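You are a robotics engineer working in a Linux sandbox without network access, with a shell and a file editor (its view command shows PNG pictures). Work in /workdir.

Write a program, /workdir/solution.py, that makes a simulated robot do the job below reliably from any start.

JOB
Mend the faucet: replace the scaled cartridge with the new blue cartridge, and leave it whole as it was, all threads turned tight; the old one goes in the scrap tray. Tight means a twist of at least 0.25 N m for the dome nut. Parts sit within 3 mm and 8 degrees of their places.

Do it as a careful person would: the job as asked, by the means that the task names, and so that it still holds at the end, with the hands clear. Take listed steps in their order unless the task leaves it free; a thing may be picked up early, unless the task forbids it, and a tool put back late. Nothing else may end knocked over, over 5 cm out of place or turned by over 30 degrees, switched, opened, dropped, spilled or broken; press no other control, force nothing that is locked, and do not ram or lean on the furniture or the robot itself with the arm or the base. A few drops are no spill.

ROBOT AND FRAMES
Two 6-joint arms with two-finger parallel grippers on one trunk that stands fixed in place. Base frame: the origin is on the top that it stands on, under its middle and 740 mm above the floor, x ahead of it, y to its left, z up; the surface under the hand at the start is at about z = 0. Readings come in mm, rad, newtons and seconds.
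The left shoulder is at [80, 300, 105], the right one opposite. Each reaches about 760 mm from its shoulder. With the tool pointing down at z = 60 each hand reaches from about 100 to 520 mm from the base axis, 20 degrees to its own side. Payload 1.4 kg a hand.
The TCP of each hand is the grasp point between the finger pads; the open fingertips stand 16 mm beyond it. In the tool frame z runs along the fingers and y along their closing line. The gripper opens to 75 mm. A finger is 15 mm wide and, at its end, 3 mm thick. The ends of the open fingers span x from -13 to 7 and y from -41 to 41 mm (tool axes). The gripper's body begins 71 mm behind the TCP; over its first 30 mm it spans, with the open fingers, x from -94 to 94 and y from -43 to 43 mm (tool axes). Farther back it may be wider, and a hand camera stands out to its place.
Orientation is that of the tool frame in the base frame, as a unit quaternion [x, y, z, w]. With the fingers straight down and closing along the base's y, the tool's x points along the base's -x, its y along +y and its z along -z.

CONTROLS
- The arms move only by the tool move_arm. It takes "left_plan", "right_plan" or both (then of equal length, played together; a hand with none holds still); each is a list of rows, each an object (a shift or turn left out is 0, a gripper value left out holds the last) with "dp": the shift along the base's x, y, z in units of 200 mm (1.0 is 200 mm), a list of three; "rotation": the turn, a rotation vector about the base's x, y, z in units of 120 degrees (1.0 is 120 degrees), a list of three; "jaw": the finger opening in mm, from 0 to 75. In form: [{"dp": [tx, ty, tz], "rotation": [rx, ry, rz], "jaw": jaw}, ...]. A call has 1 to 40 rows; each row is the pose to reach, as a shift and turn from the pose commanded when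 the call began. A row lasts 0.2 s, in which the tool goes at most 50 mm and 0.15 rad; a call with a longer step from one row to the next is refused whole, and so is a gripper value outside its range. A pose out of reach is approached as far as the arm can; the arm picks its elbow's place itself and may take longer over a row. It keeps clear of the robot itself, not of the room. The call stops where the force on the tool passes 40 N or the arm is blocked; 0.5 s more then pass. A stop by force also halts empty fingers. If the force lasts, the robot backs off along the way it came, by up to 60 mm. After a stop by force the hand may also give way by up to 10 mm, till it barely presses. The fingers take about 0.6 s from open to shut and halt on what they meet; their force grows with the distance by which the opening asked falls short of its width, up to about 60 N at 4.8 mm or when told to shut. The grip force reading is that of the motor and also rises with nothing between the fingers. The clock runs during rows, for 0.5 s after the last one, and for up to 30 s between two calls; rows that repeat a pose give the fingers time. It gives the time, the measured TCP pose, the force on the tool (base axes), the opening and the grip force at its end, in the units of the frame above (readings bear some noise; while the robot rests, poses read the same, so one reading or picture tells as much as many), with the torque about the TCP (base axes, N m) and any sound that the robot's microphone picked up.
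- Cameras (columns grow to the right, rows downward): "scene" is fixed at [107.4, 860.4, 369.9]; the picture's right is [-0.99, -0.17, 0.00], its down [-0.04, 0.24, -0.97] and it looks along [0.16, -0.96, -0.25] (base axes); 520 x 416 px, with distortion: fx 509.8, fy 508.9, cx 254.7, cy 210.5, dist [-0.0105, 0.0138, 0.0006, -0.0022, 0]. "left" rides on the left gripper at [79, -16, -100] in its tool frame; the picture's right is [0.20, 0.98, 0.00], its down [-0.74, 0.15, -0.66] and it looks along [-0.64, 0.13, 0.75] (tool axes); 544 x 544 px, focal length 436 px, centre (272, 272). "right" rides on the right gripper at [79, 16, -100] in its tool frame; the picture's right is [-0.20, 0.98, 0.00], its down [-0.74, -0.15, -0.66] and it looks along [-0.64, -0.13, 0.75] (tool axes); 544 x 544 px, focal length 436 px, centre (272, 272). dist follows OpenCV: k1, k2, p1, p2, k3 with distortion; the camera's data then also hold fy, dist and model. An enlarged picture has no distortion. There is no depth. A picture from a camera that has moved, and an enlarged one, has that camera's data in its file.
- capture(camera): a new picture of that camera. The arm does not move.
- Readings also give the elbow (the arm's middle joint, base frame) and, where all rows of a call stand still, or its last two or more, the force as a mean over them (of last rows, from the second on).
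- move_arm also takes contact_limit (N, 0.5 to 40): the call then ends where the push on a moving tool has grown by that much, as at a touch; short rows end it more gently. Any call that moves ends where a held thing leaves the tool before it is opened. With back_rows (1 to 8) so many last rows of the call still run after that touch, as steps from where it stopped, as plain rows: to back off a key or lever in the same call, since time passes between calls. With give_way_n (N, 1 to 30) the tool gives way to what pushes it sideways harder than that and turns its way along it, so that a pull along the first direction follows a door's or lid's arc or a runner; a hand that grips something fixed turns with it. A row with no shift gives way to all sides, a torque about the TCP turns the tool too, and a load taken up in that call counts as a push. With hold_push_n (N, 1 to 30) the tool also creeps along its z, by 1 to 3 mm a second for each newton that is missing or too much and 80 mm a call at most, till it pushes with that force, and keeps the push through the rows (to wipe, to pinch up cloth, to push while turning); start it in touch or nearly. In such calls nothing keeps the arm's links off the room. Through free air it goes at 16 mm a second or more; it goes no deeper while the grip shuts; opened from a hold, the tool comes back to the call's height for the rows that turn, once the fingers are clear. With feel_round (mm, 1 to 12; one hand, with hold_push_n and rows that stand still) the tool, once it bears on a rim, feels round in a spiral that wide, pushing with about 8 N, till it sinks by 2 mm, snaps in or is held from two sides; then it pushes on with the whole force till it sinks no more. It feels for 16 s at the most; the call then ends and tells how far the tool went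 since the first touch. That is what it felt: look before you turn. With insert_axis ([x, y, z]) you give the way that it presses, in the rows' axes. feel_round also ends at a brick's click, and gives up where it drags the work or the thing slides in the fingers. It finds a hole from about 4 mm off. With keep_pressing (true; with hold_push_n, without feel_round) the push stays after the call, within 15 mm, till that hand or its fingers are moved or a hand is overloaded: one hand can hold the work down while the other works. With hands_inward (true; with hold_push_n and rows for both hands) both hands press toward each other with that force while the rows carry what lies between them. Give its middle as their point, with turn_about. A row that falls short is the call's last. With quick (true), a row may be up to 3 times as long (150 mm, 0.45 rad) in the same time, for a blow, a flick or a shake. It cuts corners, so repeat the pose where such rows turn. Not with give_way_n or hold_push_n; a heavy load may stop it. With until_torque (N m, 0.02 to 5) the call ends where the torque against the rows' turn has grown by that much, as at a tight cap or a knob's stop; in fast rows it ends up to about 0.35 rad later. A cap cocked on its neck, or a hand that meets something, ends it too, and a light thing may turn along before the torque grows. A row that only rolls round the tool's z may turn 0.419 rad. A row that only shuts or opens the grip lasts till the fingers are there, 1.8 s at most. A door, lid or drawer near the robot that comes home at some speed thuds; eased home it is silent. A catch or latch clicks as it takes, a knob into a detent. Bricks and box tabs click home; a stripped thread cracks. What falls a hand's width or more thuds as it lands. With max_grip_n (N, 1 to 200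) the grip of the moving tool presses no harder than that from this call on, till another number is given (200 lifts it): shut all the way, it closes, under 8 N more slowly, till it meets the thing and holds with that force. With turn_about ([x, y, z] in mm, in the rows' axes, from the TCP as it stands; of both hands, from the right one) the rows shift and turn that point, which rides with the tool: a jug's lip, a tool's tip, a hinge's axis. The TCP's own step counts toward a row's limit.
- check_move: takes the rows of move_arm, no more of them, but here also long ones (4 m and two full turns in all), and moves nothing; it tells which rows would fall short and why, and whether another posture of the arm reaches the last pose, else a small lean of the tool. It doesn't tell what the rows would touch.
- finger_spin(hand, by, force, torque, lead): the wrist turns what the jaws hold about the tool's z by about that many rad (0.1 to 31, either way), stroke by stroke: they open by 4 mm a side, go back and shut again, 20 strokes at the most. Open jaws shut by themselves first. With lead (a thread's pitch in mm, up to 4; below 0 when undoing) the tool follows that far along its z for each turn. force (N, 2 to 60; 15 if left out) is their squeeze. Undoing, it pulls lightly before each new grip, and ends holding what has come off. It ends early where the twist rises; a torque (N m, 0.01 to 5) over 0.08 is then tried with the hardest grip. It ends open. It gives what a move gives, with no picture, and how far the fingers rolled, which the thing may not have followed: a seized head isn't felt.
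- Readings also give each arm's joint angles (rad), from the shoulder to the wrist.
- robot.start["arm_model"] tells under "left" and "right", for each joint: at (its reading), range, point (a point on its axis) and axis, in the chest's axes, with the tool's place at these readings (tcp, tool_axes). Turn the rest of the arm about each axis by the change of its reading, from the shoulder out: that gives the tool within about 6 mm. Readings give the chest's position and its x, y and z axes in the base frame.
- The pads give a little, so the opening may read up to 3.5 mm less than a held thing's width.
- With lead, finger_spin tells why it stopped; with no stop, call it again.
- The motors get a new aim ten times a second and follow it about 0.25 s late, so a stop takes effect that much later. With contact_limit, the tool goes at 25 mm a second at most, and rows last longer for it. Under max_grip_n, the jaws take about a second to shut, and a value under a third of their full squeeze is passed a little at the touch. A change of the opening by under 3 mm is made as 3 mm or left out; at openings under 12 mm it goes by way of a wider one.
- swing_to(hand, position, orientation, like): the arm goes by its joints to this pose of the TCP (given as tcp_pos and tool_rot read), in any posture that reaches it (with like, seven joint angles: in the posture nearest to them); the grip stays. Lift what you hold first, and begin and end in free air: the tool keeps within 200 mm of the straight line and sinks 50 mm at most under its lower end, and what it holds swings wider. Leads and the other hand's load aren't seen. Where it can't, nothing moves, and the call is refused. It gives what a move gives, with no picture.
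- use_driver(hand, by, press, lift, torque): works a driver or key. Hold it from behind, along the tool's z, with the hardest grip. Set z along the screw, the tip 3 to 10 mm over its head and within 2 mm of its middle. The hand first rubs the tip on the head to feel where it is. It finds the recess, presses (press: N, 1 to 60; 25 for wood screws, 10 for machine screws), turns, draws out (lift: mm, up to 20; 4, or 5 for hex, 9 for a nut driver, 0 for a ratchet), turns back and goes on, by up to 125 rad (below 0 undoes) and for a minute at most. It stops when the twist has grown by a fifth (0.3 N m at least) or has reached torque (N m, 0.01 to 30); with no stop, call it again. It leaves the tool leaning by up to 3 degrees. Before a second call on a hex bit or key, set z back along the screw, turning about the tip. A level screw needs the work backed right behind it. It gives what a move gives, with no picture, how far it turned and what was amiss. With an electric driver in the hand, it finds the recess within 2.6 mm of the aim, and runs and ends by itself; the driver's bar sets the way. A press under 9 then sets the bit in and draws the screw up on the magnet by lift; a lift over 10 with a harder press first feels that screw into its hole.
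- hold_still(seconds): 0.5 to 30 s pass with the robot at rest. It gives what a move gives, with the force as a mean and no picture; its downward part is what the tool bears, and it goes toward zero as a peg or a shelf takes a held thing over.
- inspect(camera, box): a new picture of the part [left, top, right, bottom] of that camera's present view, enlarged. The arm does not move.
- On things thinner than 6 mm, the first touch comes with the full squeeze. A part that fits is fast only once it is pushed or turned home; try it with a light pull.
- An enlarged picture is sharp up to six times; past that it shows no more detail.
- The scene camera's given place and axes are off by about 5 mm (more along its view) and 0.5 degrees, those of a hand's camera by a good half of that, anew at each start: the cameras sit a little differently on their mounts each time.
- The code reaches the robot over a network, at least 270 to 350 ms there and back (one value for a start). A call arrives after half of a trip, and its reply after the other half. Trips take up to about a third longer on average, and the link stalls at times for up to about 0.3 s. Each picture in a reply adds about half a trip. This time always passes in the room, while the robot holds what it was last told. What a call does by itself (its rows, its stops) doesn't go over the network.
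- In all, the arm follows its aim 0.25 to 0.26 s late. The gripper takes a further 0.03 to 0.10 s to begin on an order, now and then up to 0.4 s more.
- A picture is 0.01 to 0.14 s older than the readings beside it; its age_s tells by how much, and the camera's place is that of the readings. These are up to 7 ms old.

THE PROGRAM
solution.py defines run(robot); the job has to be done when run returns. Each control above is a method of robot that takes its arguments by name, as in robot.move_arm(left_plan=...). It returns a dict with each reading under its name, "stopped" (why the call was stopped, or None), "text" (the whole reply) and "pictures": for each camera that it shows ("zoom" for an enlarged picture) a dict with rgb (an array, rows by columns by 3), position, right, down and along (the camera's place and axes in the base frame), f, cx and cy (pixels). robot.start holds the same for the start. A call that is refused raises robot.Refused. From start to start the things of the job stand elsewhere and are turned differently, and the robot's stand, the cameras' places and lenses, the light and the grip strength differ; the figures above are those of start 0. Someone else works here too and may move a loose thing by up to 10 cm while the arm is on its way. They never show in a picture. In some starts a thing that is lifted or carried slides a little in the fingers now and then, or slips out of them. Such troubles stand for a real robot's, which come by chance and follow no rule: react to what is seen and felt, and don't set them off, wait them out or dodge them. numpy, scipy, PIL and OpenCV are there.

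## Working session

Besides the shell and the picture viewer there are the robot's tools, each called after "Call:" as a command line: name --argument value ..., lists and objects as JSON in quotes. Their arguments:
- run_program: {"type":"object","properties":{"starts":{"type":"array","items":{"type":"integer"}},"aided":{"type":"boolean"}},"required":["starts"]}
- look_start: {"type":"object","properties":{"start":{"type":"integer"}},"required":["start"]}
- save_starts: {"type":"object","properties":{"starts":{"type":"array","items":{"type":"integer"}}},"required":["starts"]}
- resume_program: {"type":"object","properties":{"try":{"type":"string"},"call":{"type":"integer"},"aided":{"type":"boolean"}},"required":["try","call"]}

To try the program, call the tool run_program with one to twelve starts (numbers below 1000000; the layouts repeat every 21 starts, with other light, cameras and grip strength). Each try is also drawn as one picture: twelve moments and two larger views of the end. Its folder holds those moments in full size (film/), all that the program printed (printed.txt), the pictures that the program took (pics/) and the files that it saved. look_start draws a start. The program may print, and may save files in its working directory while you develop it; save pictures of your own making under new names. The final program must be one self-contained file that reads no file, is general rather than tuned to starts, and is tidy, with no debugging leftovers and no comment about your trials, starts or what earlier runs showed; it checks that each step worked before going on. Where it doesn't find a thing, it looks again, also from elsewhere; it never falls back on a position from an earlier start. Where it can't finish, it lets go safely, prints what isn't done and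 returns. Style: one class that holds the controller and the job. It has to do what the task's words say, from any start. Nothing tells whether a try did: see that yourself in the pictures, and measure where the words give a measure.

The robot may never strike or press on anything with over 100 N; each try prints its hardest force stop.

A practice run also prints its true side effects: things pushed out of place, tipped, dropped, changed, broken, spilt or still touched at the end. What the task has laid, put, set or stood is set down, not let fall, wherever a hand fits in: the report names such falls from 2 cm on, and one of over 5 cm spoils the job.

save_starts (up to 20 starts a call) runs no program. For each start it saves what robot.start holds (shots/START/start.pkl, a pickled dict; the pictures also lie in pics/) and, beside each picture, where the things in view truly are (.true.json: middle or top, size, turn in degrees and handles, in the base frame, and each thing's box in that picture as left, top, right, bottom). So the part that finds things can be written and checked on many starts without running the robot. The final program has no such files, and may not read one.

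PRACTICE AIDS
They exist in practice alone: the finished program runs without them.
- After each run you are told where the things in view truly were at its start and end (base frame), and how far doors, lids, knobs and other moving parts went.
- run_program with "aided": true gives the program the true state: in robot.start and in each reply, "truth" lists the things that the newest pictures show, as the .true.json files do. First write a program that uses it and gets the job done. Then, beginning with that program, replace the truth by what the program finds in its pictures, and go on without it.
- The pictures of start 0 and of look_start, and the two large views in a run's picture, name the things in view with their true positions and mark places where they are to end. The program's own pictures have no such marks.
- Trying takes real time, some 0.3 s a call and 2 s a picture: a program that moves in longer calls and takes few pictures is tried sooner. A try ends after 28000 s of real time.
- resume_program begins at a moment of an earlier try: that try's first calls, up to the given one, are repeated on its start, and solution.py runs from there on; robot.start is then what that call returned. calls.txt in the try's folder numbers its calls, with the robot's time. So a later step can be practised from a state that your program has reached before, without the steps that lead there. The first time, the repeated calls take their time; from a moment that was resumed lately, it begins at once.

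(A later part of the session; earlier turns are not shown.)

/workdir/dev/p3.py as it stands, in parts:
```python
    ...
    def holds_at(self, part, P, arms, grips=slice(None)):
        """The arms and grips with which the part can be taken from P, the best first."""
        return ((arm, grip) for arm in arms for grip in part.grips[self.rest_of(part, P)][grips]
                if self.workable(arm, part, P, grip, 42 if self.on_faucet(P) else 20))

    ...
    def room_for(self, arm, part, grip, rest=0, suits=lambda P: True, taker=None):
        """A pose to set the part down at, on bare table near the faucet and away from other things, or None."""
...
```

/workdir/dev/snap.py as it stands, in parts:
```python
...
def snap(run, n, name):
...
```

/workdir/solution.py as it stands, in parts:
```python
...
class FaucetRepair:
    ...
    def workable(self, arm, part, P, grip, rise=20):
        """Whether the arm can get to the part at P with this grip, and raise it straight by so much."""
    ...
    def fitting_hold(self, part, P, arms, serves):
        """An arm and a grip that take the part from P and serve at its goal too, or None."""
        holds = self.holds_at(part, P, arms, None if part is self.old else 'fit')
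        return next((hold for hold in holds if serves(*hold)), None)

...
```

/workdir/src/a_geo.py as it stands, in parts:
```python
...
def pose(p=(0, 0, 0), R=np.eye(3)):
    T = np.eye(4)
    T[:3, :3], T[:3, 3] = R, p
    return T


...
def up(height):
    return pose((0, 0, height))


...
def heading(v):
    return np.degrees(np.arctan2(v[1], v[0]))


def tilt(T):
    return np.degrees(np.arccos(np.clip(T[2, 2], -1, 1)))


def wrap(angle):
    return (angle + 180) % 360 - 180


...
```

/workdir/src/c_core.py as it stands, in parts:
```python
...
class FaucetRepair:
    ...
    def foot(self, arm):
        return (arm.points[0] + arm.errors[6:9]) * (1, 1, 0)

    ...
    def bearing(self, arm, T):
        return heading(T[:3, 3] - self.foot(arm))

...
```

```bash
cd /workdir && cat src/a_geo.py
```

```text
"""Replace the cartridge of a single-lever faucet, using the hand cameras and the give of the joints.

Lengths are in mm, angles in degrees unless they are joint angles, and poses are 4 x 4 matrices.
"""
import re
from collections import namedtuple
from contextlib import suppress
from itertools import islice, product
from types import SimpleNamespace

import cv2
import numpy as np
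from scipy.ndimage import map_coordinates
from scipy.optimize import least_squares
from scipy.spatial.distance import cdist
from scipy.spatial.transform import Rotation

# ---------------------------------------------------------------- poses


def pose(p=(0, 0, 0), R=np.eye(3)):
    T = np.eye(4)
    T[:3, :3], T[:3, 3] = R, p
    return T


def inv(T):
    return pose(-T[:3, :3].T @ T[:3, 3], T[:3, :3].T)


def apply(T, X):
    return np.asarray(X, float) @ T[:3, :3].T + T[:3, 3]


def twist(x):
    return pose(x[:3], cv2.Rodrigues(np.array(x[3:], float))[0])


def untwist(T):
    return np.r_[T[:3, 3], cv2.Rodrigues(np.ascontiguousarray(T[:3, :3]))[0].ravel()]


def spin(axis, angle):
    return twist(np.r_[0, 0, 0, np.radians(angle) * np.eye(3)['xyz'.index(axis)]])


def up(height):
    return pose((0, 0, height))


def gap(A, B):
    """Shift and turn (rad) from pose B to pose A, in the outer frame."""
    return np.r_[A[:3, 3] - B[:3, 3], untwist(A @ inv(B))[3:]]


def between(A, B, share):
    g = gap(B, A) * share
    return pose(A[:3, 3] + g[:3], twist(g)[:3, :3] @ A[:3, :3])


def heading(v):
    return np.degrees(np.arctan2(v[1], v[0]))


def tilt(T):
    return np.degrees(np.arccos(np.clip(T[2, 2], -1, 1)))


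def wrap(angle):
    return (angle + 180) % 360 - 180


def levelled(T, z=0):
    """T stood upright at the level z."""
    return pose((T[0, 3], T[1, 3], z)) @ spin('z', heading(T[:3, 0]))


def pointing(p, yaw=0, pitch=0):
    """Tool at p with the fingers down, pitched about their closing line so that they point toward yaw."""
    return pose(p) @ spin('z', yaw) @ spin('y', 180 - pitch)


def leaned(T, toward, angle):
    """T turned about its own origin so that what pointed down points a little toward that heading."""
    return pose(T[:3, 3]) @ spin('z', toward) @ spin('y', -angle) @ spin('z', -toward) @ pose(R=T[:3, :3])


# ---------------------------------------------------------------- shapes of the things
# A tone is the log of blue over red, less that of the table, and lower still for a pure red.
# Chrome shows its top tone where it mirrors the room, and its side tone where it mirrors the table.

TABLE, GREY, HOLLOW, SHINE, WHITE, BLUE, RED, BRASS, SCALE = 0.0, -0.33, -0.38, -0.55, -0.5, 0.8, -2.1, -1.9, -1.1
Solid = namedtuple('Solid', 'round centre half top side fillet bore sheen')


def box(x0, x1, half_width, z0, z1, top, side=None, fillet=0, y=0):
    centre, half = np.array([x0 + x1, 2 * y, z0 + z1]) / 2, np.array([x1 - x0, 2 * half_width, z1 - z0]) / 2
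    return Solid(False, centre, half, top, top if side is None else side, fillet, 0, 0)


def disc(r, z0, z1, top, side=None, fillet=0, x=0, y=0, bore=0, sheen=0):
    centre, half = np.array([x, y, (z0 + z1) / 2]), np.array([r, r, (z1 - z0) / 2])
    return Solid(True, centre, half, top, top if side is None else side, fillet, bore, sheen)


def cartridge_shape(pale, body):
    return [disc(17.5, 0, 11.8, pale), disc(17.5, 11.8, 39.8, body, fillet=1), disc(12.2, 39.8, 45.8, body, fillet=1),
            box(-4.6, 4.6, 4.6, 45.8, 66, pale), box(-20.4, -17, 2.5, 21.5, 29.5, RED), box(-17.9, -12, 2.6, 29.5, 40.1, RED)]


# Every part has its origin at the foot of its axis; the spout, the lever's blade and the key face -x.
BODY = [box(-50.1, 50.1, 60, 0.7, 9.4, GREY), box(-12.1, 12.1, 82.4, 0.7, 1.2, GREY),
        box(-25.9, 25.9, 25.9, 10, 45, GREY), box(-25.9, 25.9, 25.9, 45, 92.4, SHINE, TABLE, 3),
        box(-119.1, -25.9, 20.4, 57, 73.1, SHINE, TABLE, 3.2), disc(21, 92.4, 105.5, BRASS),
        disc(5.6, 1.2, 4.6, SHINE, GREY, y=72.4), disc(5.6, 1.2, 4.6, SHINE, GREY, y=-72.4)]
LEVER = [box(-22.6, 22.6, 22.6, 0, 26.1, SHINE, TABLE, 3.6), box(-89.1, -22.6, 15.4, 19, 26.1, SHINE, TABLE, 2.4),
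         disc(2.3, 26.2, 26.5, RED, x=-4.1, y=3.1), disc(2.3, 26.2, 26.5, BLUE, x=-4.1, y=-3.1)]
NUT = [disc(24.5, 0, 15.9, SHINE, TABLE, bore=21.5, sheen=0.8), disc(24.5, 15.9, 16, TABLE, bore=21.5),
       disc(22, 16, 24.1, SHINE, TABLE, bore=21.5, sheen=0.2), disc(22, 24.1, 25.9, SHINE, TABLE, 0.5),
       disc(12.9, 24, 26, TABLE)]
TRAY = ([box(-62, 62, 47, 0, 4, RED)] + [box(x - 1.5, x + 1.5, 42, 0, 30, RED) for x in (-63.5, 63.5)]
        + [box(-57, 57, 1.5, 0, 30, RED, y=y) for y in (-48.5, 48.5)]
        + [disc(4, 0, 30, RED, x=x, y=y) for x in (-59.5, 59.5) for y in (-44.5, 44.5)])
ARM_FOOT = [box(-40, 40, 103, 0, 6, GREY), disc(60, 0, 120, GREY)]
ARM_PLATE = [box(-40, 40, 103, 0, 45, GREY)]
POLE = [(pose(), [disc(50, 0, 50, GREY), disc(38, 50, 105, GREY)]),
        (pose((-5, 0, 100)) @ spin('y', -19.5), [disc(20, 0, 480, GREY)])]


def cast(solids, eye, rays, sky):
    """Depth and tone of the first solid that each ray from the eye meets; sky is the upward direction."""
    depth, tone = np.full(len(rays), np.inf), np.zeros(len(rays))
    d = np.where(np.abs(rays) < 1e-9, 1e-9, rays)
    for s in solids:
        e = eye - s.centre
        a, b = (-s.half - e) / d, (s.half - e) / d
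        low, high = np.minimum(a, b), np.maximum(a, b)
        inside = np.zeros(len(d), bool)
        if s.round:
            A = d[:, :1] ** 2 + d[:, 1:2] ** 2
            nearest = -(d[:, :2] @ e[:2])[:, None] / A
            chords = nearest ** 2 - (e[:2] @ e[:2] - np.square([s.half[0], s.bore])) / A
            outer, inner = np.sqrt(np.maximum(chords, 0)).T[..., None]
            low[:, :2], high[:, :2] = nearest - outer, nearest + outer
            inside = np.abs(low[:, 2] - nearest[:, 0]) < inner[:, 0]
            low[inside, :2] = (nearest + inner)[inside]
        t = low.max(1)
        hit = (t < high.min(1)) & (t > 0) & (t < depth)
        normal = np.eye(3)[low[hit].argmax(1)]
        if s.round:
            normal[:, :2] = normal[:, :1] * (e + t[hit, None] * d[hit])[:, :2] / s.half[0]
        mirrored = d[hit] - 2 * (d[hit] * normal).sum(1, keepdims=True) * normal
        bright = mirrored @ sky > -s.sheen * (1 - sky[2] ** 2) * np.abs(normal[:, :2]).any(1)
        depth[hit], tone[hit] = t[hit], np.where(inside[hit], HOLLOW, np.where(bright, s.top, s.side))
    return depth, tone


def distance(solids, X):
    """Distance of each point from the nearest solid, below zero inside."""
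    nearest = np.full(len(X), np.inf)
    for s in solids:
        e = np.abs(X - s.centre)
        if s.round:
            e = np.c_[np.hypot(e[:, 0], e[:, 1]), np.zeros(len(e)), e[:, 2]]
        e = e - s.half
        nearest = np.minimum(nearest, np.linalg.norm(np.maximum(e, 0), axis=1) + np.minimum(e.max(1), 0))
    return nearest


def round_off(solid, X, out, eye, sky):
    """Where edge points of a solid's top show on its fillet: at the outline, or where the room's image ends."""
    a = np.linspace(0, np.pi / 2, 37)[:, None]
    normal = np.sin(a) * out[:, None] + np.cos(a) * (0, 0, 1)
    d = ((X - eye) / np.linalg.norm(X - eye, axis=1)[:, None])[:, None]
    facing = (d * normal).sum(2, keepdims=True)
    shown = (facing[..., 0] < 0) & (((d - 2 * facing * normal) @ sky > -0.2) | (solid.top == solid.side))
    normal = normal[np.arange(len(X)), np.diff(shown).argmax(1)]
    return X + solid.fillet * (normal - out - (0, 0, 1))


def outline(solids, eye, sky, spacing):
    """Points on the solids' edges and flanks, the edges' directions, and the points moved onto the fillets."""
    points, ways, rounded = [], [], []
    for s in solids:
        lines, unit, along = [], [], []
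        if s.round:
            a = np.linspace(0, 2 * np.pi, max(12, int(6.3 * s.half[0] / spacing)), endpoint=False)
            for z in (-1, 1):
                unit.append(np.c_[np.cos(a), np.sin(a), z + 0 * a])
                along.append(np.c_[-np.sin(a), np.cos(a), 0 * a])
            e = eye - s.centre
            for side in (-1, 1) if np.hypot(e[0], e[1]) > s.half[0] else ():
                a = np.arctan2(e[1], e[0]) + side * np.arccos(s.half[0] / np.hypot(e[0], e[1]))
                lines.append((np.array([np.cos(a), np.sin(a), 0]), 2))
        else:
            lines = [(np.roll([0, u, v], i), i) for i in range(3) for u in (-1, 1) for v in (-1, 1)]
        for middle, i in lines:
            if s.half[i] > 1.75:
                t = np.linspace(-1, 1, max(int(2 * s.half[i] / spacing), 2)) * (1 - 1.5 / s.half[i])
                unit.append(middle + np.outer(t, np.eye(3)[i]))
                along.append(np.tile(np.eye(3)[i], (len(t), 1)))
        unit = np.vstack(unit)
        X = s.centre + unit * s.half
        top, out = unit[:, 2:] == 1, (unit if s.round else np.trunc(unit)) * (1, 1, 0)
        rounded.append(np.where(top, round_off(s, X, out, eye, sky), X) if s.fillet else X)
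        points.append(X)
        ways += along
    return np.vstack(points), np.vstack(ways), np.vstack(rounded)


def corners(solids):
    return np.vstack([s.centre + s.half * (x, y, z) for s in solids for x in (-1, 1) for y in (-1, 1) for z in (-1, 1)])


# ---------------------------------------------------------------- ways to rest and to be held

# A grip's use is to 'fit', to 'turn' or only to 'shift' a part; its rest is the way that the part lies for it.
Grip = namedtuple('Grip', 'pose width opening use rest', defaults=[0])
# A place to hold a part by, with its width along each axis that the fingers may close along.
Handle = namedtuple('Handle', 'core widths')
FINGER_SIDES = np.vstack([np.linspace((-6.7, 0, 14.4), (-50, 0, -34.3), 20), np.linspace((6.5, 0, 16), (6.5, 0, -50), 20)])


def grip_across(T, width, use='fit', play=22, rest=0):
    return Grip(T, width, min(max(width, 18) + play, 70), use, rest)


def squared(grip):
    """The same grip on a round part whose frame is turned so that the fingers point toward its +x."""
    T = grip.pose
    return grip._replace(pose=spin('z', -heading(T[:3, 2] - 0.01 * T[:3, 0])) @ T)


def approach(T):
    """The tool's stations on its way to a grip at T: over it, right behind it, and there."""
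    return up(45) @ T @ up(-40), T @ up(-40), T


def resting(shape, core, turns):
    """Poses in which a part rests with its core over the origin: upright, on end, and after other turns."""
    rests = [pose(-apply(R, core)) @ R for R in [np.eye(4), spin('y', 90), *turns]]
    return [up(-apply(T, corners(shape))[:, 2].min()) @ T for T in rests]


def nearer_upright(index):
    """The rest that is a quarter turn nearer to upright."""
    return int(index > 1)


def spare_grips(shape, handle, rests, index):
    """Grips on a resting part, the handiest first, in which the fingers meet nothing of it but this handle."""
    rest = rests[index]
    yaw = heading(-rest[:3, :3] @ rests[nearer_upright(index)][2, :3])
    on_axis = handle.widths[0] and abs(rest[2, 2]) > 0.5
    slants = [(45, 0), (38, 0), (52, 0), (0, 0), (22, 0), (0, 18), (0, -18), (30, 22), (30, -22)]
    turns = (0, 180, 90, -90) + ((45, -45, 135, -135) if on_axis else ())
    for play, (pitch, lean), turn, flip in product((22, 12), slants, turns, (0, 180)):
        T = pointing(apply(rest, handle.core), yaw + turn, pitch) @ spin('x', lean) @ spin('z', flip) @ pose((3, 0, -8))
        T = inv(rest) @ T
        width = handle.widths[np.abs(T[:3, 1]).argmax()]
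        edges = np.vstack([FINGER_SIDES + (0, side * (width / 2 + 4), 0) for side in (-1, 1)])
        if width and apply(inv(T), corners(shape))[:, 2].min() > -66 and distance(shape, apply(T, edges)).min() > 0:
            yield grip_across(T, width, 'turn' if pitch > 35 and (on_axis or turn == 0) else 'shift', play, index)
```

```bash
cd /workdir/dev && cat snap.py && cat ed.py && cat ../src/z_dbg.py | cut -c1-220
```

```text
from off import *
import zlib
def snap(run, n, name):
    d = glob.glob(f'/workdir/runs/{run}*')[0]; S = pickle.load(open(d + '/snaps.pkl', 'rb'))
    j = job(); fresh = {p.name: p for p in j.parts}
    vars(j).update(pickle.loads(zlib.decompress(S[n, name])))
    for p in j.parts:
        for k, v in vars(fresh[p.name]).items():
            if k not in ('pose', 'held', 'seated', 'undone', 'lost', 'grip'): setattr(p, k, v)
        p.grip = p.grip and Grip(*p.grip)
    j.reply = dict(j.robot.start)
    for a in j.arms: j.reply[a.hand + '_joint angles'] = np.insert(a.aim, 2, 0)
    return j
G='/workdir/src/a_geo.py'; V='/workdir/src/b_vis.py'; C='/workdir/src/c_core.py'; D='/workdir/src/d_job.py'; Z='/workdir/src/z_dbg.py'
def sub(f, a, b):
    s=open(f).read(); assert s.count(a) == 1, (f, a, s.count(a)); open(f,'w').write(s.replace(a,b))
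def span(f, a, b, new):
    s=open(f).read(); i=s.index(a); k=len(s) if b is None else s.index(b, i + 1); open(f,'w').write(s[:i]+new+s[k:])


import pickle, time, traceback
np.set_printoptions(precision=1, suppress=True, linewidth=200)
OUT = open('dbg.txt', 'w')
def say(*a): print(*a, file=OUT, flush=True)
def show(A, B): return gap(A, B) * [1, 1, 1, 57.3, 57.3, 57.3]
NAMES = {'lever': 'lever handle', 'dome nut': 'dome nut', 'old cartridge': 'scaled cartridge', 'new cartridge': 'blue cartridge', 'scrap tray': 'scrap tray'}
class Dbg(FaucetRepair):
    def __init__(self, robot):
        self.snaps = {}; self.log = []; self.steers = []; self.n = 0; self.truth = {t['name']: t for t in robot.start.get('truth') or []}; self.tag = ''; self.depth = 0; self.fresh = set()
        super().__init__(robot)
    def call(self, control, **k):
        r = super().call(control, **k); self.n += 1
        self.fresh = {t['name'] for t in r.get('truth') or []}
        for t in r.get('truth') or []: self.truth[t['name']] = t
        extra = [l[:130] for l in r['text'].split('\n') if not l.startswith(('t:', 'left_', 'right_', 'chest', 'stops so far', 'pictures')) and 'joints allow' not in l]
        if extra and control != 'capture': say('   !', self.n, extra, [(r[h + '_grip_width'], r[h + '_grasp_force']) for h in ('left', 'right')])
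        return r
    def state(self, arm):
        T = self.tool(arm) if arm.load is None else self.carried(arm); p = T[:3, 3] - self.faucet[:3, 3]
        s = f"{self.n} {arm.hand[0]} {'tool' if arm.load is None else 'load'} {p} yaw {heading(T[:3, 0]):.0f} tilt {tilt(T):.1f} F {self.read(arm, 'force')} tz {self.read(arm, 'ft_torque')[2]:.2f} w {self.read(arm, 'grip
        q = arm.load or (self.nut if self.tag in ('unscrew', 'tighten') else None)
        if q is not None and NAMES[q.name] in self.fresh and hasattr(self, 'F0'):
            t = self.true(q); s += f' | true {t[0][:3, 3] - self.F0[:3, 3]} yaw {heading(t[0][:3, 0]):.0f} tilt {t[1]}'
        return s
    def steer(self, arm, path, free=True, **k):
        q0 = self.joints(arm); r = super().steer(arm, path, free, **k)
        if free and not r: self.steers.append((arm.hand, q0, np.array(path), self.joints(arm), arm.aim.copy(), arm.load and arm.load.name))
        return r
    def follow(self, arm, poses, **k):
        r = super().follow(arm, poses, **k)
        if not k.get('free', True): say('    go', self.state(arm), {a: b for a, b in k.items() if a != 'free'} or '', f'lag5 {1000 * (arm.aim - self.joints(arm))[5]:.0f}')
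        return r
    def settle(self, arm, T, tol, point=(0, 0, 0)):
        n = self.n; super().settle(arm, T, tol, point)
        if self.n > n or tol < 2.5: say('    settle', (self.n - n) // 2, apply(self.tool(arm), point) - apply(T, point), self.state(arm))
    def send(self, arm, aims, **k):
        r = super().send(arm, aims, **k)
        if self.tag == 'tighten' and len(aims) == 1: say('    twist', self.state(arm))
        return r
    def look(self, arm):
        v = super().look(arm)
        self.log.append(dict(n=self.n, rgb=v.rgb, f=v.f, centre=v.centre, q=v.q, way=v.way, hand=arm.hand, camera=v.camera, jaw=float(self.read(arm, 'grip_width')), truth=dict(self.truth), fresh=set(self.fresh), faucet=s
                             load=arm.load and (arm.load.name, arm.load.held), parts={p.name: (p.pose, p.seated) for p in self.parts}))
        return v
    def snap(self, name):
        import copy, zlib
        d = copy.deepcopy({k: v for k, v in vars(self).items() if k not in ('robot', 'reply', 'log', 'steers', 'snaps')})
        for p in d['parts']: p.shape = p.grips = p.failed = None; p.grip = p.grip and tuple(p.grip)
        self.snaps[self.n, name] = zlib.compress(pickle.dumps(d))
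    def dump(self):
        pickle.dump(self.snaps, open('snaps.pkl', 'wb'))
        for v in self.log: v['rgb'] = cv2.imencode('.png', v['rgb'])[1]
        pickle.dump(dict(views=self.log, steers=self.steers, arms={a.hand: {k: x for k, x in vars(a).items() if k != 'load'} for a in self.arms}, faucet=self.faucet), open('log.pkl', 'wb'))
        im = np.dstack([self.clear * 200, self.paper * 100 + (self.to_block < 0) * 150, self.heap * .9]).astype(np.uint8)
        for T, S in self.scene(): im[distance(S, apply(inv(T), (GRID + (0, 0, 22)).reshape(-1, 3))).reshape(im.shape[:2]) < 5] = 255
        cv2.imwrite('map.png', im[::-1, ::-1])
    def true(self, p):
        t = self.truth.get(NAMES[p.name])
        if t is None or 'centre' not in t: return None
        c = {'lever': (-33, 0, 13.5), 'dome nut': (0, 0, 13), 'scrap tray': (0, 0, 15)}.get(p.name, (-1.5, 0, 33))
        return pose(t['centre']) @ spin('z', t.get('yaw', 0) + (0 if p.name == 'scrap tray' else 90)) @ pose(-np.array(c)), t.get('tilt')
    def error(self, p, T):
        t = self.true(p)
        if t is None or not hasattr(self, 'F0'): return ''
        T = self.F0 @ inv(self.faucet) @ T
        if t[1] > 20:
            c = {'lever': (-33, 0, 13.5), 'dome nut': (0, 0, 13)}.get(p.name, (-1.5, 0, 33))
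            return f"err {apply(T, c) - self.truth[NAMES[p.name]]['centre']} tilt {tilt(T):.0f}/{t[1]}"
        e = show(T, t[0]); return f'err {e[:3]} yaw {e[5]:.0f} tilt {tilt(T):.0f}/{t[1]}'
    def sight(self, view, doubt=3, guess=None):
        r = super().sight(view, doubt, guess); f = FITS[-1]
        if not hasattr(self, 'F0') and 'dome nut' in self.truth: self.F0 = pose(self.truth['dome nut']['centre'][:2] + [0])
        if self.faucet is not None: say(f'  sight {self.n} {view.arm.hand[0]} {r} {f.count} {f.share:.2f}', show(f.pose @ up(100), self.faucet @ up(100)))
        return r
    def spot(self, p, view):
        k = len(FITS); r = super().spot(p, view)
        if len(FITS) > k: say(f'  spot {self.n} {p.name} {r}', [(f.count, round(float(f.share), 2), self.rest_of(p, f.pose), round(float(f.match.mismatch), 2), int(f.match.gain)) for f in sorted(FITS[k:], key=lambda f: -
        return r
    def still_there(self, p, arm):
        r = super().still_there(p, arm); f = FITS[-1]
        say(f'  there {self.n} {p.name} {r} {f.count} {f.share:.2f} m{f.match.mismatch:.2f}', self.error(p, p.pose))
        return r
    def gauge(self, view, *a, **k):
        p = view.arm.load; h = p.held; n = len(FITS); r = super().gauge(view, *a, **k)
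        say(f'  gauge {self.n} {p.name} {r}', [(f.count, round(float(f.share), 2)) for f in FITS[n:n + 3]], show(p.held, h), self.error(p, self.carried(view.arm)))
        return r
    def pick_up(self, arm, p, g):
        T = p.pose @ g.pose; say(f'  grip {self.n} {arm.hand[0]} {p.name} rest {self.rest_of(p, p.pose)} {g.use} w{g.width} o{g.opening} slant {180 - tilt(T):.0f} to {wrap(heading(T[:3, 2]) - self.bearing(arm, T)):.0f} a
        return traced('pick_up')(self, arm, p, g)
    def is_home(self, p):
        r = super().is_home(p); f = max(FITS[-3:], key=lambda f: f.count * f.share)
        say(f'  home {self.n} {p.name} {r} {f.count} {f.share:.2f}', show(f.pose, self.faucet @ up(p.seat)), self.error(p, self.faucet @ up(p.seat)))
        return r
def traced(name):
    def f(self, *a, **k):
        self.snap(name); old = self.tag; self.tag = name; name == 'grip_nut' or say(f"> {name} {self.n} t={self.reply['t']}", *[x.name for x in a if hasattr(x, 'name')], *(['SAG', np.degrees(self.arm.sag)] if np.abs(self
        try: return getattr(FaucetRepair, name)(self, *a, **k)
        except Exception as e:
            if not getattr(e, 'told', 0): e.told = 1; say(f'X {name} {self.n}: {e!r}')
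            raise
        finally: self.tag = old
    return f
for name in 'survey locate room_for set_down take_from_seat enter unscrew start_thread fetch remove_lever remove_nut scrap_old insert_new refit_nut refit_lever recover relay tighten grip_nut hook_on inspect_work give_up'
    if hasattr(FaucetRepair, name): setattr(Dbg, name, traced(name))
FITS = []; _fit = fit
def fit(*a, **k):
    FITS.append(_fit(*a, **k)); return FITS[-1]
def restore(robot, blob):
    import zlib, base64
    j = Dbg.__new__(Dbg); j.make_parts(); fresh = {p.name: p for p in j.parts}
    vars(j).update(pickle.loads(zlib.decompress(base64.b64decode(blob))))
    for p in j.parts:
        for k, v in vars(fresh[p.name]).items():
            if k not in ('pose', 'held', 'seated', 'undone', 'lost', 'grip'): setattr(p, k, v)
    for a in j.arms: a.adrift = getattr(a, 'adrift', False)
    for p in j.parts: p.grip = p.grip and Grip(*p.grip)
    j.bad_places = getattr(j, 'bad_places', [])
    j.to_block = getattr(j, 'to_block', np.full(j.heap.shape, 1e3))
    j.robot, j.reply, j.log, j.steers, j.snaps = robot, robot.start, [], [], {}
    return j
BLOB = None
def run(robot):
    j = Dbg(robot) if BLOB is None else restore(robot, BLOB)
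    try:
        j.work() if BLOB is None else trial(j); print('END', j.n, j.reply['t'])
    except Exception as e:
        say(traceback.format_exc()); print('FAILED', j.n, repr(e))
    finally:
        j.dump()
```

```bash
cd /workdir/dev && cat > t1.py <<'E'
from snap import *
j = snap('055', 814, 'relay')
p = j.new; arm = j.arm
print(arm.hand, j.faucet[:3,3], heading(j.faucet[:3,0]), j.foot(arm), p.pose.round(2))
for a in j.arms:
    H = list(j.holds_at(p, p.pose, [a], 'turn'))
    print(a.hand, 'turn holds', len(H), 'all turn', sum(g.use=='turn' for g in p.grips[1]))
    for _, g in H[:5]:
        T = p.pose @ g.pose
        print('  ', g.width, g.opening, round(180 - tilt(T)), round(wrap(heading(T[:3, 2]) - j.bearing(a, T))))
seat = j.faucet @ up(p.seat)
print([ (i) for i, g in enumerate(p.grips[0][:16]) if j.workable(arm, p, seat, g, 42)])
j.is_bare = lambda *a: True
serves = lambda _, grip: j.workable(arm, p, seat, grip, 42)
handy = lambda P: j.fitting_hold(p, P, [arm], serves)
import time
for _, g in list(j.holds_at(p, p.pose, [arm], 'turn'))[:5]:
    t=time.time()
    r = j.room_for(arm, p, g, 0, handy, arm); r2 = j.room_for(arm, p, g, 0, lambda P: True, arm)
    print(g.width, r is not None, r2 is not None, time.time()-t)
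E
python3 t1.py
```

```text
left [321.1  98.3   0. ] 0.18574272496333571 [ 72.7 300.3   0. ] [[  0.    0.8   0.6 334. ]
 [ -0.    0.6  -0.8 356.6]
 [ -1.    0.    0.   17.5]
 [  0.    0.    0.    1. ]]
left turn holds 2 all turn 24
   34.5 56.5 38 118
   34.5 46.5 38 118
right turn holds 0 all turn 24
[0, 1, 4, 5, 8, 9]
34.5 False False 1.0435733795166016
34.5 False False 0.9540891647338867
```

```bash
cd /workdir/dev && grep -n "^==\|^X" ../runs/055*/dbg.txt | cut -c1-200; cat r16.py; cat pics.py; cat near.sh; cat off.py
```

```text
15:== dropped dome nut at [  2.6 -63.1 143.9] lies [  25.9 -102.3   13. ] 180 rest 2 err [-0.5  0.6  0. ] tilt 180/180
32:== dropped lever at [-109.2  -50.4  135.5] lies [-97.1 -55.3  55. ] 90 rest 1 err [-3.2 -1.3  0.6] tilt 90/90
51:== dropped new cartridge at [-24.8  72.4 110.2] lies [-145.1  148.7   16. ] 90 rest 1 err [-0.9 -0.6  3. ] tilt 90/90
120:X pick_up 314: Setback('the dome nut is not where it was')
220:X pick_up 460: Setback('the fingers did not get hold of the dome nut')
241:X pick_up 484: Setback('the dome nut is not where it was')
295:X pick_up 582: Setback('the fingers did not get hold of the dome nut')
328:X pick_up 624: Setback('the dome nut is not where it was')
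345:== fetched dome nut 444 calls
355:== dropped dome nut at [ 38.7  39.7 146.7] lies [66.9 57.7 19. ] 163 rest 2 err [-1.5 -0.7 -1. ] tilt 165/163
366:X pick_up 683: Setback('the hand does not get to its place')
414:== fetched lever 99 calls
431:== dropped lever at [-39.6 -34.6 162.2] lies [-160.1 -157.3   22. ] 90 rest 4 err [-6.9  0.1  6.8] tilt 90/90
542:X fetch 942: Failure('the new cartridge cannot be brought into a handy position')
543:== FAILED new cartridge 1 942 Failure('the new cartridge cannot be brought into a handy position') [ 24.9 234.7  16. ] 90
642:== fetched dome nut 135 calls
692:X locate 1191: Failure('the dome nut is not to be found')
693:== FAILED dome nut 2 1191 Failure('the dome nut is not to be found') [-100.1   -7.3   87. ] 0
750:== fetched lever 79 calls
755:== dropped lever at [-70.1  37.3 113.2] lies [-53.1 132.7  14. ] 0 rest 0 err [-2.6  0.2 -0.5] yaw 0 tilt 0/0
779:== fetched lever 32 calls
785:== dropped lever at [-73.5 -19.2 125.1] lies [-273.1 -188.3   14. ] 0 rest 0 err [-1.7 -1.3 -0.5] yaw -0 tilt 0/0
796:X pick_up 1337: Blocked('the arm was stopped on its way: out of reach')
813:X pick_up 1359: Setback('the fingers did not get hold of the lever')
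841:== fetched lever 78 calls
"""r16.py RUN part n n n : zoomed crop with best fit"""
from off import *
NAMES = {'lever': 'lever handle', 'nut': 'dome nut', 'old': 'scaled cartridge', 'new': 'blue cartridge', 'tray': 'scrap tray'}
j, L = load(sys.argv[1]); p = getattr(j, sys.argv[2]); ims = []
import off; FITS = []; _fit = fit
def fit(*a, **k):
    FITS.append(_fit(*a, **k)); return FITS[-1]
off.fit = fit
for n in map(int, sys.argv[3:]):
    v = view_of(j, L, n); j.arm = v.arm; p.lost = True; FITS.clear(); r = j.spot(p, v)
    fs = sorted(FITS, key=lambda f: -f.match.gain * f.share); t = v.rec['truth'].get(NAMES[sys.argv[2]])
    f = fs[0]
    print(n, r, [(f.count, round(float(f.share), 2), j.rest_of(p, f.pose), round(float(f.match.mismatch), 2), int(f.match.gain)) for f in fs[:3]], (inv(j.faucet) @ f.pose)[:3, 3], round(tilt(f.pose)), 'true', t and (t['centre'], t['tilt']))
    u = project(v, apply(inv(v.camera) @ f.pose, (0, 0, 10))).round().astype(int).clip(80, 464)
    ims.append(draw(v, fs[:1], (u[0] - 80, u[1] - 80, u[0] + 80, u[1] + 80), k=3))
cv2.imwrite('/tmp/p.png', np.hstack(ims[:3]))
"""pics.py RUN n1 n2 ... : contact sheet of logged views with the true place of a part ringed"""
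from off import *
j, L = load(sys.argv[1]); ims = []
ns = [int(a) for a in sys.argv[2:]]
for r in L['views']:
    if (ns[0] <= r['n'] <= ns[1] if len(ns) == 2 else r['n'] in ns) and len(ims) < 12:
        im = np.ascontiguousarray(np.clip(cv2.imdecode(r['rgb'], 1)[..., ::-1] * 1.4, 0, 255).astype(np.uint8))
        cv2.putText(im, str(r['n']), (5, 30), 0, 1, (0, 255, 255), 2); ims.append(cv2.resize(im, (320, 320) if len(ns) == 2 or len(ns) > 3 else (420, 420), interpolation=cv2.INTER_AREA))
k = 4 if len(ims) > 3 else len(ims)
ims += [0 * ims[0]] * (-len(ims) % k)
cv2.imwrite('/tmp/p.png', np.vstack([np.hstack(ims[i:i + k]) for i in range(0, len(ims), k)]))
#!/bin/sh
# drop.sh RUN SEED CYCLES "WHICH"
cd /workdir; n=$(grep -m1 "^> insert_new" runs/$1*/dbg.txt | awk '{print $3}')
(echo "SEED=$2; CYCLES=$3; WHICH='${4:-nut lever new}'.split()"; cat dev/t_near.py) > /tmp/t.py
python dev/resume.py $1 $n insert_new /tmp/t.py; echo $n
"""offline helpers: from off import *"""
import sys, glob, pickle, os
_src = ''.join(open(f).read() for f in sorted(glob.glob('/workdir/src/[a-d]_*.py')))
exec(compile(_src, 'sol', 'exec'))
np.set_printoptions(precision=1, suppress=True, linewidth=200)
def show(A, B): return gap(A, B) * [1, 1, 1, 57.3, 57.3, 57.3]
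class Fake:
    def __init__(s, n=0): s.start = pickle.load(open(f'/workdir/shots/{n}/start.pkl', 'rb'))
def job(n=0): return FaucetRepair(Fake(n))
def load(run):
    d = glob.glob(f'/workdir/runs/{run}*')[0]; L = pickle.load(open(d + '/log.pkl', 'rb')); j = job(); j.faucet = L['faucet']
    for a in j.arms: vars(a).update(L['arms'][a.hand])
    return j, L
def view_of(j, L, n):
    r = next(v for v in L['views'] if v['n'] == n); arm = j.arms[r['hand'] == 'right']
    v = make_view(dict(rgb=cv2.imdecode(r['rgb'], 1), f=r['f'], cx=r['centre'][0] + .5, cy=r['centre'][1] + .5))
    v.free = past_fingers(v, arm.mount, r['jaw']); v.arm, v.q, v.way, v.camera, v.rec = arm, r['q'], r['way'], r['camera'], r
    j.faucet = r['faucet']
    for p in j.parts: p.pose, p.seated = r['parts'][p.name]
    for a in j.arms: a.load = None
    if r['load']: arm.load = next(p for p in j.parts if p.name == r['load'][0]); arm.load.held = r['load'][1]
    return v
def draw(v, fits, box=None, k=3):
    box = box or (0, 0, 544, 544); x0, y0, x1, y1 = box
    im = cv2.resize(np.ascontiguousarray(v.rgb[y0:y1, x0:x1, ::-1]), None, fx=k, fy=k, interpolation=cv2.INTER_CUBIC)
    im = np.clip(im * 1.5, 0, 255).astype(np.uint8)
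    for f in fits:
        if not f.count: continue
        u = project(v, apply(inv(v.camera) @ f.pose, f.points))
        for p, g in zip(u, f.good): cv2.circle(im, tuple(int(round(t * 16)) for t in ((p - (x0, y0) + .5) * k - .5)), 16, (0, 255, 0) if g else (0, 0, 255), -1, cv2.LINE_AA, 4)
    return im
```

```bash
cd /workdir && cat src/b_vis.py
```

```text
# ---------------------------------------------------------------- pictures

MOUNT = {'left': twist(np.array([78.8, -16.3, -100.1, -0.5991, -0.4883, 1.304])),
         'right': twist(np.array([78.8, 16.3, -100.1, -0.5152, -0.6332, 1.6901]))}
FINGER = np.array([[6.7, 25.4, -55.0], [6.3, 7.6, -11.5], [6.2, 2.7, 16.4], [4.5, 0.6, 17.2],
                   [-6.7, -0.4, 14.4], [-50.0, 2.2, -34.3]])
REACHES = (12, 8, 5, 3, 2.5, 2.5)
SWAY = np.array([-16, -8, 0, 8, 16])
FINGER_EDGES = [(0.45, 0.92, 8), (0.15, 0.85, 7), (0.4, 0.6, 2), (0.35, 0.65, 3), (0.15, 0.9, 10)]


def make_view(picture):
    logs = np.log(picture['rgb'].astype(np.float32) + 4)
    tone = logs[..., 2] - logs[..., 0]
    table = tone[(tone > 0.2) & (tone < 0.75)]
    tone += 1.5 * np.minimum(logs[..., 1] - logs[..., 0] + 0.45, 0)
    return SimpleNamespace(rgb=picture['rgb'], f=picture['f'], centre=np.array([picture['cx'], picture['cy']]) - 0.5,
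                           tone=cv2.GaussianBlur(tone - (np.median(table) if table.size else 0.4), (0, 0), 0.7),
                           backdrop=np.zeros_like(tone))


def project(view, X):
    return view.f * X[..., :2] / np.maximum(X[..., 2:], 1e-3) + view.centre


def rays(view, u):
    return np.c_[(u - view.centre) / view.f, np.ones(len(u))]


def on_plane(view, u, z):
    """Where the rays through these pixels meet the level z."""
    d = rays(view, np.atleast_2d(u)) @ view.camera[:3, :3].T
    return view.camera[:3, 3] + d * (z - view.camera[2, 3]) / np.minimum(d[:, 2:], -1e-3)


def lookup(view, image, u):
    """The image's values at these pixels, and which of them show the room rather than the hand."""
    inside = (u > 3).all(-1) & (u < np.array(image.shape[1::-1]) - 4).all(-1)
    i = np.where(inside[..., None], u, 0).round().astype(int)
    return image[i[..., 1], i[..., 0]], inside & view.free[i[..., 1], i[..., 0]]


def past_fingers(view, mount, jaw):
    """Mask of the pixels that the gripper does not cover."""
    tip = np.vstack([FINGER[1:], [6.5, 0, -12]])
    root = np.vstack([FINGER[:2], [6.5, 0, -12], [-80, 2, -68], [7, 1, -72], [7, 27, -72]])
    hulls = [X * (1, side, 1) + (0, side * jaw / 2, 0) for side in (-1, 1) for X in (tip, root)]
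    hulls.append([(x, y, z) for x in (-80, 9) for y in (-70, 70) for z in (-66, -100)])
    mask = np.zeros(view.tone.shape, np.uint8)
    for X in hulls:
        cv2.fillConvexPoly(mask, cv2.convexHull(project(view, apply(inv(mount), X)).round().astype(np.int32)), 1)
    return cv2.dilate(mask, np.ones((11, 11), np.uint8)) == 0


def render(view, scene, u):
    """Depth and tone at these pixels of a scene: a list of poses in the camera's frame with their solids."""
    d = rays(view, u)
    depth, tone = np.full(len(d), np.inf), lookup(view, view.backdrop, u)[0]
    for T, solids in scene:
        z, t = cast(solids, inv(T)[:3, 3], d @ T[:3, :3], view.camera[2, :3] @ T[:3, :3])
        tone, depth = np.where(z < depth, t, tone), np.minimum(z, depth)
    return depth, tone


def across(view, T, X, ways):
    """Pixels of edge points and the unit normals of the edges there."""
    u = project(view, apply(T, X))
    t = project(view, apply(T, X + 0.1 * ways)) - u
    return u, t[:, ::-1] * (1, -1) / (np.linalg.norm(t, axis=1)[:, None] + 1e-9)


def visible_edges(view, solids, T, others):
    """Model points that should show as a step in tone, with the step's direction and size."""
    spacing = 2.5 if len(solids) >= len(BODY) else 1.5
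    X, ways, rounded = outline(solids, inv(T)[:3, 3], view.camera[2, :3] @ T[:3, :3], spacing)
    u, normal = across(view, T, X, ways)
    z = apply(T, X)[:, 2]
    keep = (z > 20) & lookup(view, view.tone, u)[1]
    u, normal, z, rounded = u[keep], normal[keep], z[keep], rounded[keep]
    probes = np.vstack([u + k * normal for k in (-3, -0.7, 0, 0.7, 3)])
    depth, tone = (x.reshape(5, -1) for x in render(view, [(T, solids)] + others, probes))
    step = tone[3] - tone[1]
    keep = (depth[2] > z - 0.3) & (np.abs(step) > 0.2) & ((tone[4] - tone[0]) * step > 0.5 * step ** 2)
    return rounded[keep], normal[keep], step[keep]


def find_steps(image, u, normal, step, reach):
    """The nearest clear step of the right sign along each normal, and whether there is one."""
    s = np.arange(-reach - 1.5, reach + 1.6, 0.5)
    P = (u[:, None, None] + s[:, None, None] * normal[:, None, None]
         + np.array([-1.2, 0, 1.2])[:, None] * (normal[:, ::-1] * (1, -1))[:, None, None])
    profile = map_coordinates(image, [P[..., 1], P[..., 0]], order=1, mode='nearest').mean(2)
    slope = (profile[:, 4:] - profile[:, :-4]) / step[:, None]
    mid, s = slope[:, 1:-1], s[3:-3]
    score = np.where((mid >= slope[:, :-2]) & (mid >= slope[:, 2:]), np.minimum(mid, 0.45), 0)
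    i, k = np.arange(len(u)), (score * (1 - 0.5 * (s / reach) ** 2)).argmax(1)
    a, b, c = slope[i, k], slope[i, k + 1], slope[i, k + 2]
    offset = s[k] + np.clip(0.25 * (a - c) / np.minimum(a - 2 * b + c, -1e-9), -0.5, 0.5)
    return u + offset[:, None] * normal, score[i, k] > 0.16


def align(view, image, edges, T, spread, reaches, prior=None, about=np.eye(4)):
    """Refine the pose T of a model in the camera's frame so that its edges meet those of the image.

    edges(T) lists the model's edges; spread is how far the pose may lie from the prior, along and round
    the axes of the frame about, which is given in the model.
    """
    prior = T if prior is None else prior
    R, p = about[:3, :3].T, about[:3, 3]
    A = np.block([[R, R @ np.cross(np.eye(3), p).T], [0 * R, R]]) / np.asarray(spread, float)[:, None]
    stiffness = A.T @ A
    for reach in reaches:
        X, normal, step = edges(T)
        if len(X) < 8:
            return SimpleNamespace(pose=T, count=0, share=0.0)
        seen, found = find_steps(image, project(view, apply(T, X)), normal, step, reach)
        for i in range(4):
            Y = apply(T, X)
            miss = ((seen - project(view, Y)) * normal).sum(1)
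            G = np.c_[normal, -(normal * Y[:, :2]).sum(1) / Y[:, 2]] * (view.f / Y[:, 2:]) @ T[:3, :3]
            J = np.c_[G, np.cross(X, G)]
            weight = found / (1 + (miss / max(0.7, reach / 2 ** i)) ** 2) ** 2 / 1.5 ** 2
            H = J.T @ (weight[:, None] * J)
            T = T @ twist(np.linalg.solve(H + stiffness, J.T @ (weight * miss) - stiffness @ untwist(inv(prior) @ T)))
    good = found & (np.abs(miss) < 1.2)
    return SimpleNamespace(pose=T, information=H, count=int(good.sum()), share=good.mean(), points=X, good=good)


def fit(view, solids, T, spread, others=(), reaches=REACHES, about=np.eye(4)):
    """Fit a thing near the pose T in the room; others are things that may hide it or stand behind it."""
    seen = inv(view.camera)
    others = [(seen @ P, S) for P, S in others]
    result = align(view, view.tone, lambda P: visible_edges(view, solids, P, others), seen @ T, spread, reaches,
                   about=about)
    result.pose = view.camera @ result.pose
    return result


def window(view, solids, T, count):
    """A grid of pixels over a thing at T and a little beyond it, and the area that each stands for."""
    u = project(view, apply(inv(view.camera) @ T, corners([s._replace(half=s.half * (1.2, 1.2, 1)) for s in solids])))
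    low, high = np.clip([u.min(0), u.max(0)], -300, 850)
    return np.stack(np.meshgrid(*np.linspace(low, high, count).T), -1).reshape(-1, 2), np.prod(high - low) / count ** 2


def depict(view, things, u):
    """As render, for things whose poses are given in the room."""
    seen = inv(view.camera)
    return render(view, [(seen @ T, solids) for T, solids in things], u)


def compare(view, solids, T, others=()):
    """Set a thing at T against the picture.

    Gives their disagreement from 0 to 1, how many pixels the thing explains, and the share of it that is in view.
    """
    u, area = window(view, solids, T, 36)
    tone, free = lookup(view, view.tone, u)
    (depth, own), (behind, other) = depict(view, [(T, solids)], u), depict(view, others, u)
    present, absent = (free * np.minimum(((np.maximum(tone, RED) - model) / 0.7) ** 2, 1)
                       for model in (np.where(depth < behind, own, other), other))
    return SimpleNamespace(mismatch=(present.sum() + 1) / (free.sum() + 1), gain=area * (absent - present).sum(),
                           in_view=(free & (depth < behind)).sum() / (np.isfinite(depth).sum() + 1))


def blobs(view, mask, bridge=1):
    """Pixel lists of the mask's patches, largest first; patches nearer than bridge count as one."""
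    mask = (mask & view.free).astype(np.uint8)
    labels = cv2.connectedComponents(cv2.dilate(mask, np.ones((bridge, bridge))))[1] * mask
    areas = np.bincount(labels.ravel())[1:]
    return [np.argwhere(labels == i + 1)[:, ::-1] for i in np.argsort(-areas)[:40] if areas[i] > 3]


def true_size(view, patch, z):
    """Middle of a patch of pixels that lies at the level z, and its area across the line of sight."""
    middle = on_plane(view, patch.mean(0), z)[0]
    return middle, len(patch) * (apply(inv(view.camera), middle)[2] / view.f) ** 2


def guess_by_dots(view, z):
    """Possible poses of a level lever whose foot is at the level z, from its red and its blue dot."""
    turns = np.arange(0, 360, 10)
    ring = 6.2 * np.c_[np.cos(np.radians(turns)), np.sin(np.radians(turns)), 0 * turns]
    for patch in blobs(view, view.tone < -1.0):
        red, area = true_size(view, patch, z + 26.5)
        tone = lookup(view, view.tone, project(view, apply(inv(view.camera), red + ring)))[0]
        if 3 < area < 45 and tone.max() > 0.1:
            for yaw in turns[np.convolve(np.r_[tone[-2:], tone, tone[:2]], np.ones(5), 'valid').argmax()] + SWAY:
                yield pose(red) @ spin('z', yaw + 90) @ pose((4.1, -3.1, -26.5))


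def turned_to_key(view, solids, T):
    """The pose T of an upright cartridge, turned so that its key lies on the red mark; None if that is in doubt.

    If no mark shows, it lies on the stretch of the shoulder that is hidden.
    """
    a = np.radians(np.arange(0, 360, 3))
    ring = np.c_[np.cos(a), np.sin(a), 0 * a]
    for radius in (15, 17):
        X = apply(inv(view.camera) @ T @ up(40), -radius * ring)
        tone, free = lookup(view, view.tone, project(view, X))
        mark = free & (tone < -0.9)
        if mark.any():
            break
    else:
        mark = ~free | (depict(view, [(T, solids)], project(view, X))[0] < X[:, 2] - 2)
    way = ring[mark].sum(0) / max(mark.sum(), 1)
    return T @ spin('z', heading(way)) if np.linalg.norm(way) > 0.93 else None


def coarse_pixels(view):
    """The middles of the picture's squares of 4 x 4 pixels."""
    return np.stack(np.meshgrid(*[np.arange(2, n, 4) for n in view.tone.shape[::-1]]), -1)


def find_backdrop(view, others):
    """Note as the view's backdrop the grey or white areas that are wider than any part and not explained."""
    u = coarse_pixels(view)
    tone, free = lookup(view, view.tone, u)
    grey = (tone < -0.17) & (tone > -1) & np.isinf(depict(view, others, u.reshape(-1, 2))[0]).reshape(tone.shape)
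    grey = cv2.medianBlur((grey | ~free).astype(np.uint8), 3)
    radius = 32 * view.f / view.camera[2, 3] / 4
    cores = cv2.distanceTransform(grey, cv2.DIST_L2, 5) > radius
    wide = cv2.distanceTransform((~(cores & free)).astype(np.uint8), cv2.DIST_L2, 5) < radius
    view.backdrop = cv2.resize(np.float32(WHITE) * wide, view.tone.shape[::-1])


def guess_by_patch(view, part, poses, others):
    """These poses of a part, shifted onto each patch of its colour that the other things do not explain."""
    def coloured(tone):
        return (tone > part.tones[0]) & (tone < part.tones[1])
    u = coarse_pixels(view)
    known = coloured(depict(view, others, u.reshape(-1, 2))[1]).reshape(u.shape[:2]).astype(np.uint8)
    known = cv2.resize(cv2.dilate(known, np.ones((5, 5))), view.tone.shape[::-1])
    mask = cv2.morphologyEx(coloured(view.tone).astype(np.uint8), cv2.MORPH_OPEN, np.ones((3, 3)))
    mask[known > 0] = 0
    patches = [(patch, *true_size(view, patch, 20)) for patch in blobs(view, mask > 0, 15)]
    for patch, middle, _ in [p for p in patches if part.areas[0] < p[2] < part.areas[1]][:4]:
        for T in poses:
            T = pose(middle * (1, 1, 0)) @ T
            for _ in range(3):
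                u = window(view, part.shape, T, 28)[0]
                masked, free = lookup(view, known, u)
                u = u[free & (masked == 0)]
                depth, tone = depict(view, [(T, part.shape)], u)
                u = u[coloured(tone) & (depth < depict(view, others[-1:], u)[0])]
                T = pose(middle - on_plane(view, u.mean(0), 20)[0]) @ T if len(u) else T
            yield T


def fit_mount(picture, hand, jaw):
    """The camera's true place on the gripper, from the outlines of the open fingers."""
    view, blue = make_view(picture), picture['rgb'][..., 2].astype(np.float32)
    image = cv2.GaussianBlur(blue / np.median(blue[:200]), (0, 0), 0.7)
    X, ways = [], []
    for side in (-1, 1):
        corner = FINGER * (1, side, 1) + (0, side * jaw / 2, 0)
        for a, b, marks in zip(corner, corner[1:], FINGER_EDGES):
            X += [a + t * (b - a) for t in np.linspace(*marks)]
            ways += [side * (a - b) / 10] * marks[2]
    X, ways, nominal = np.array(X), np.array(ways), inv(MOUNT[hand])
    fits = [align(view, image, lambda T: (X, across(view, T, X, ways)[1], np.full(len(X), 0.6)),
                  pose((x, y, 0)) @ nominal, [4.5] * 3 + [0.0075] * 3, (16, 10, 6, 4, 2.5, 2.5), nominal)
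            for x, y in ((0, 0), (5, 0), (-5, 0), (0, 5), (0, -5))]
    return inv(max(fits, key=lambda f: f.count).pose)
```

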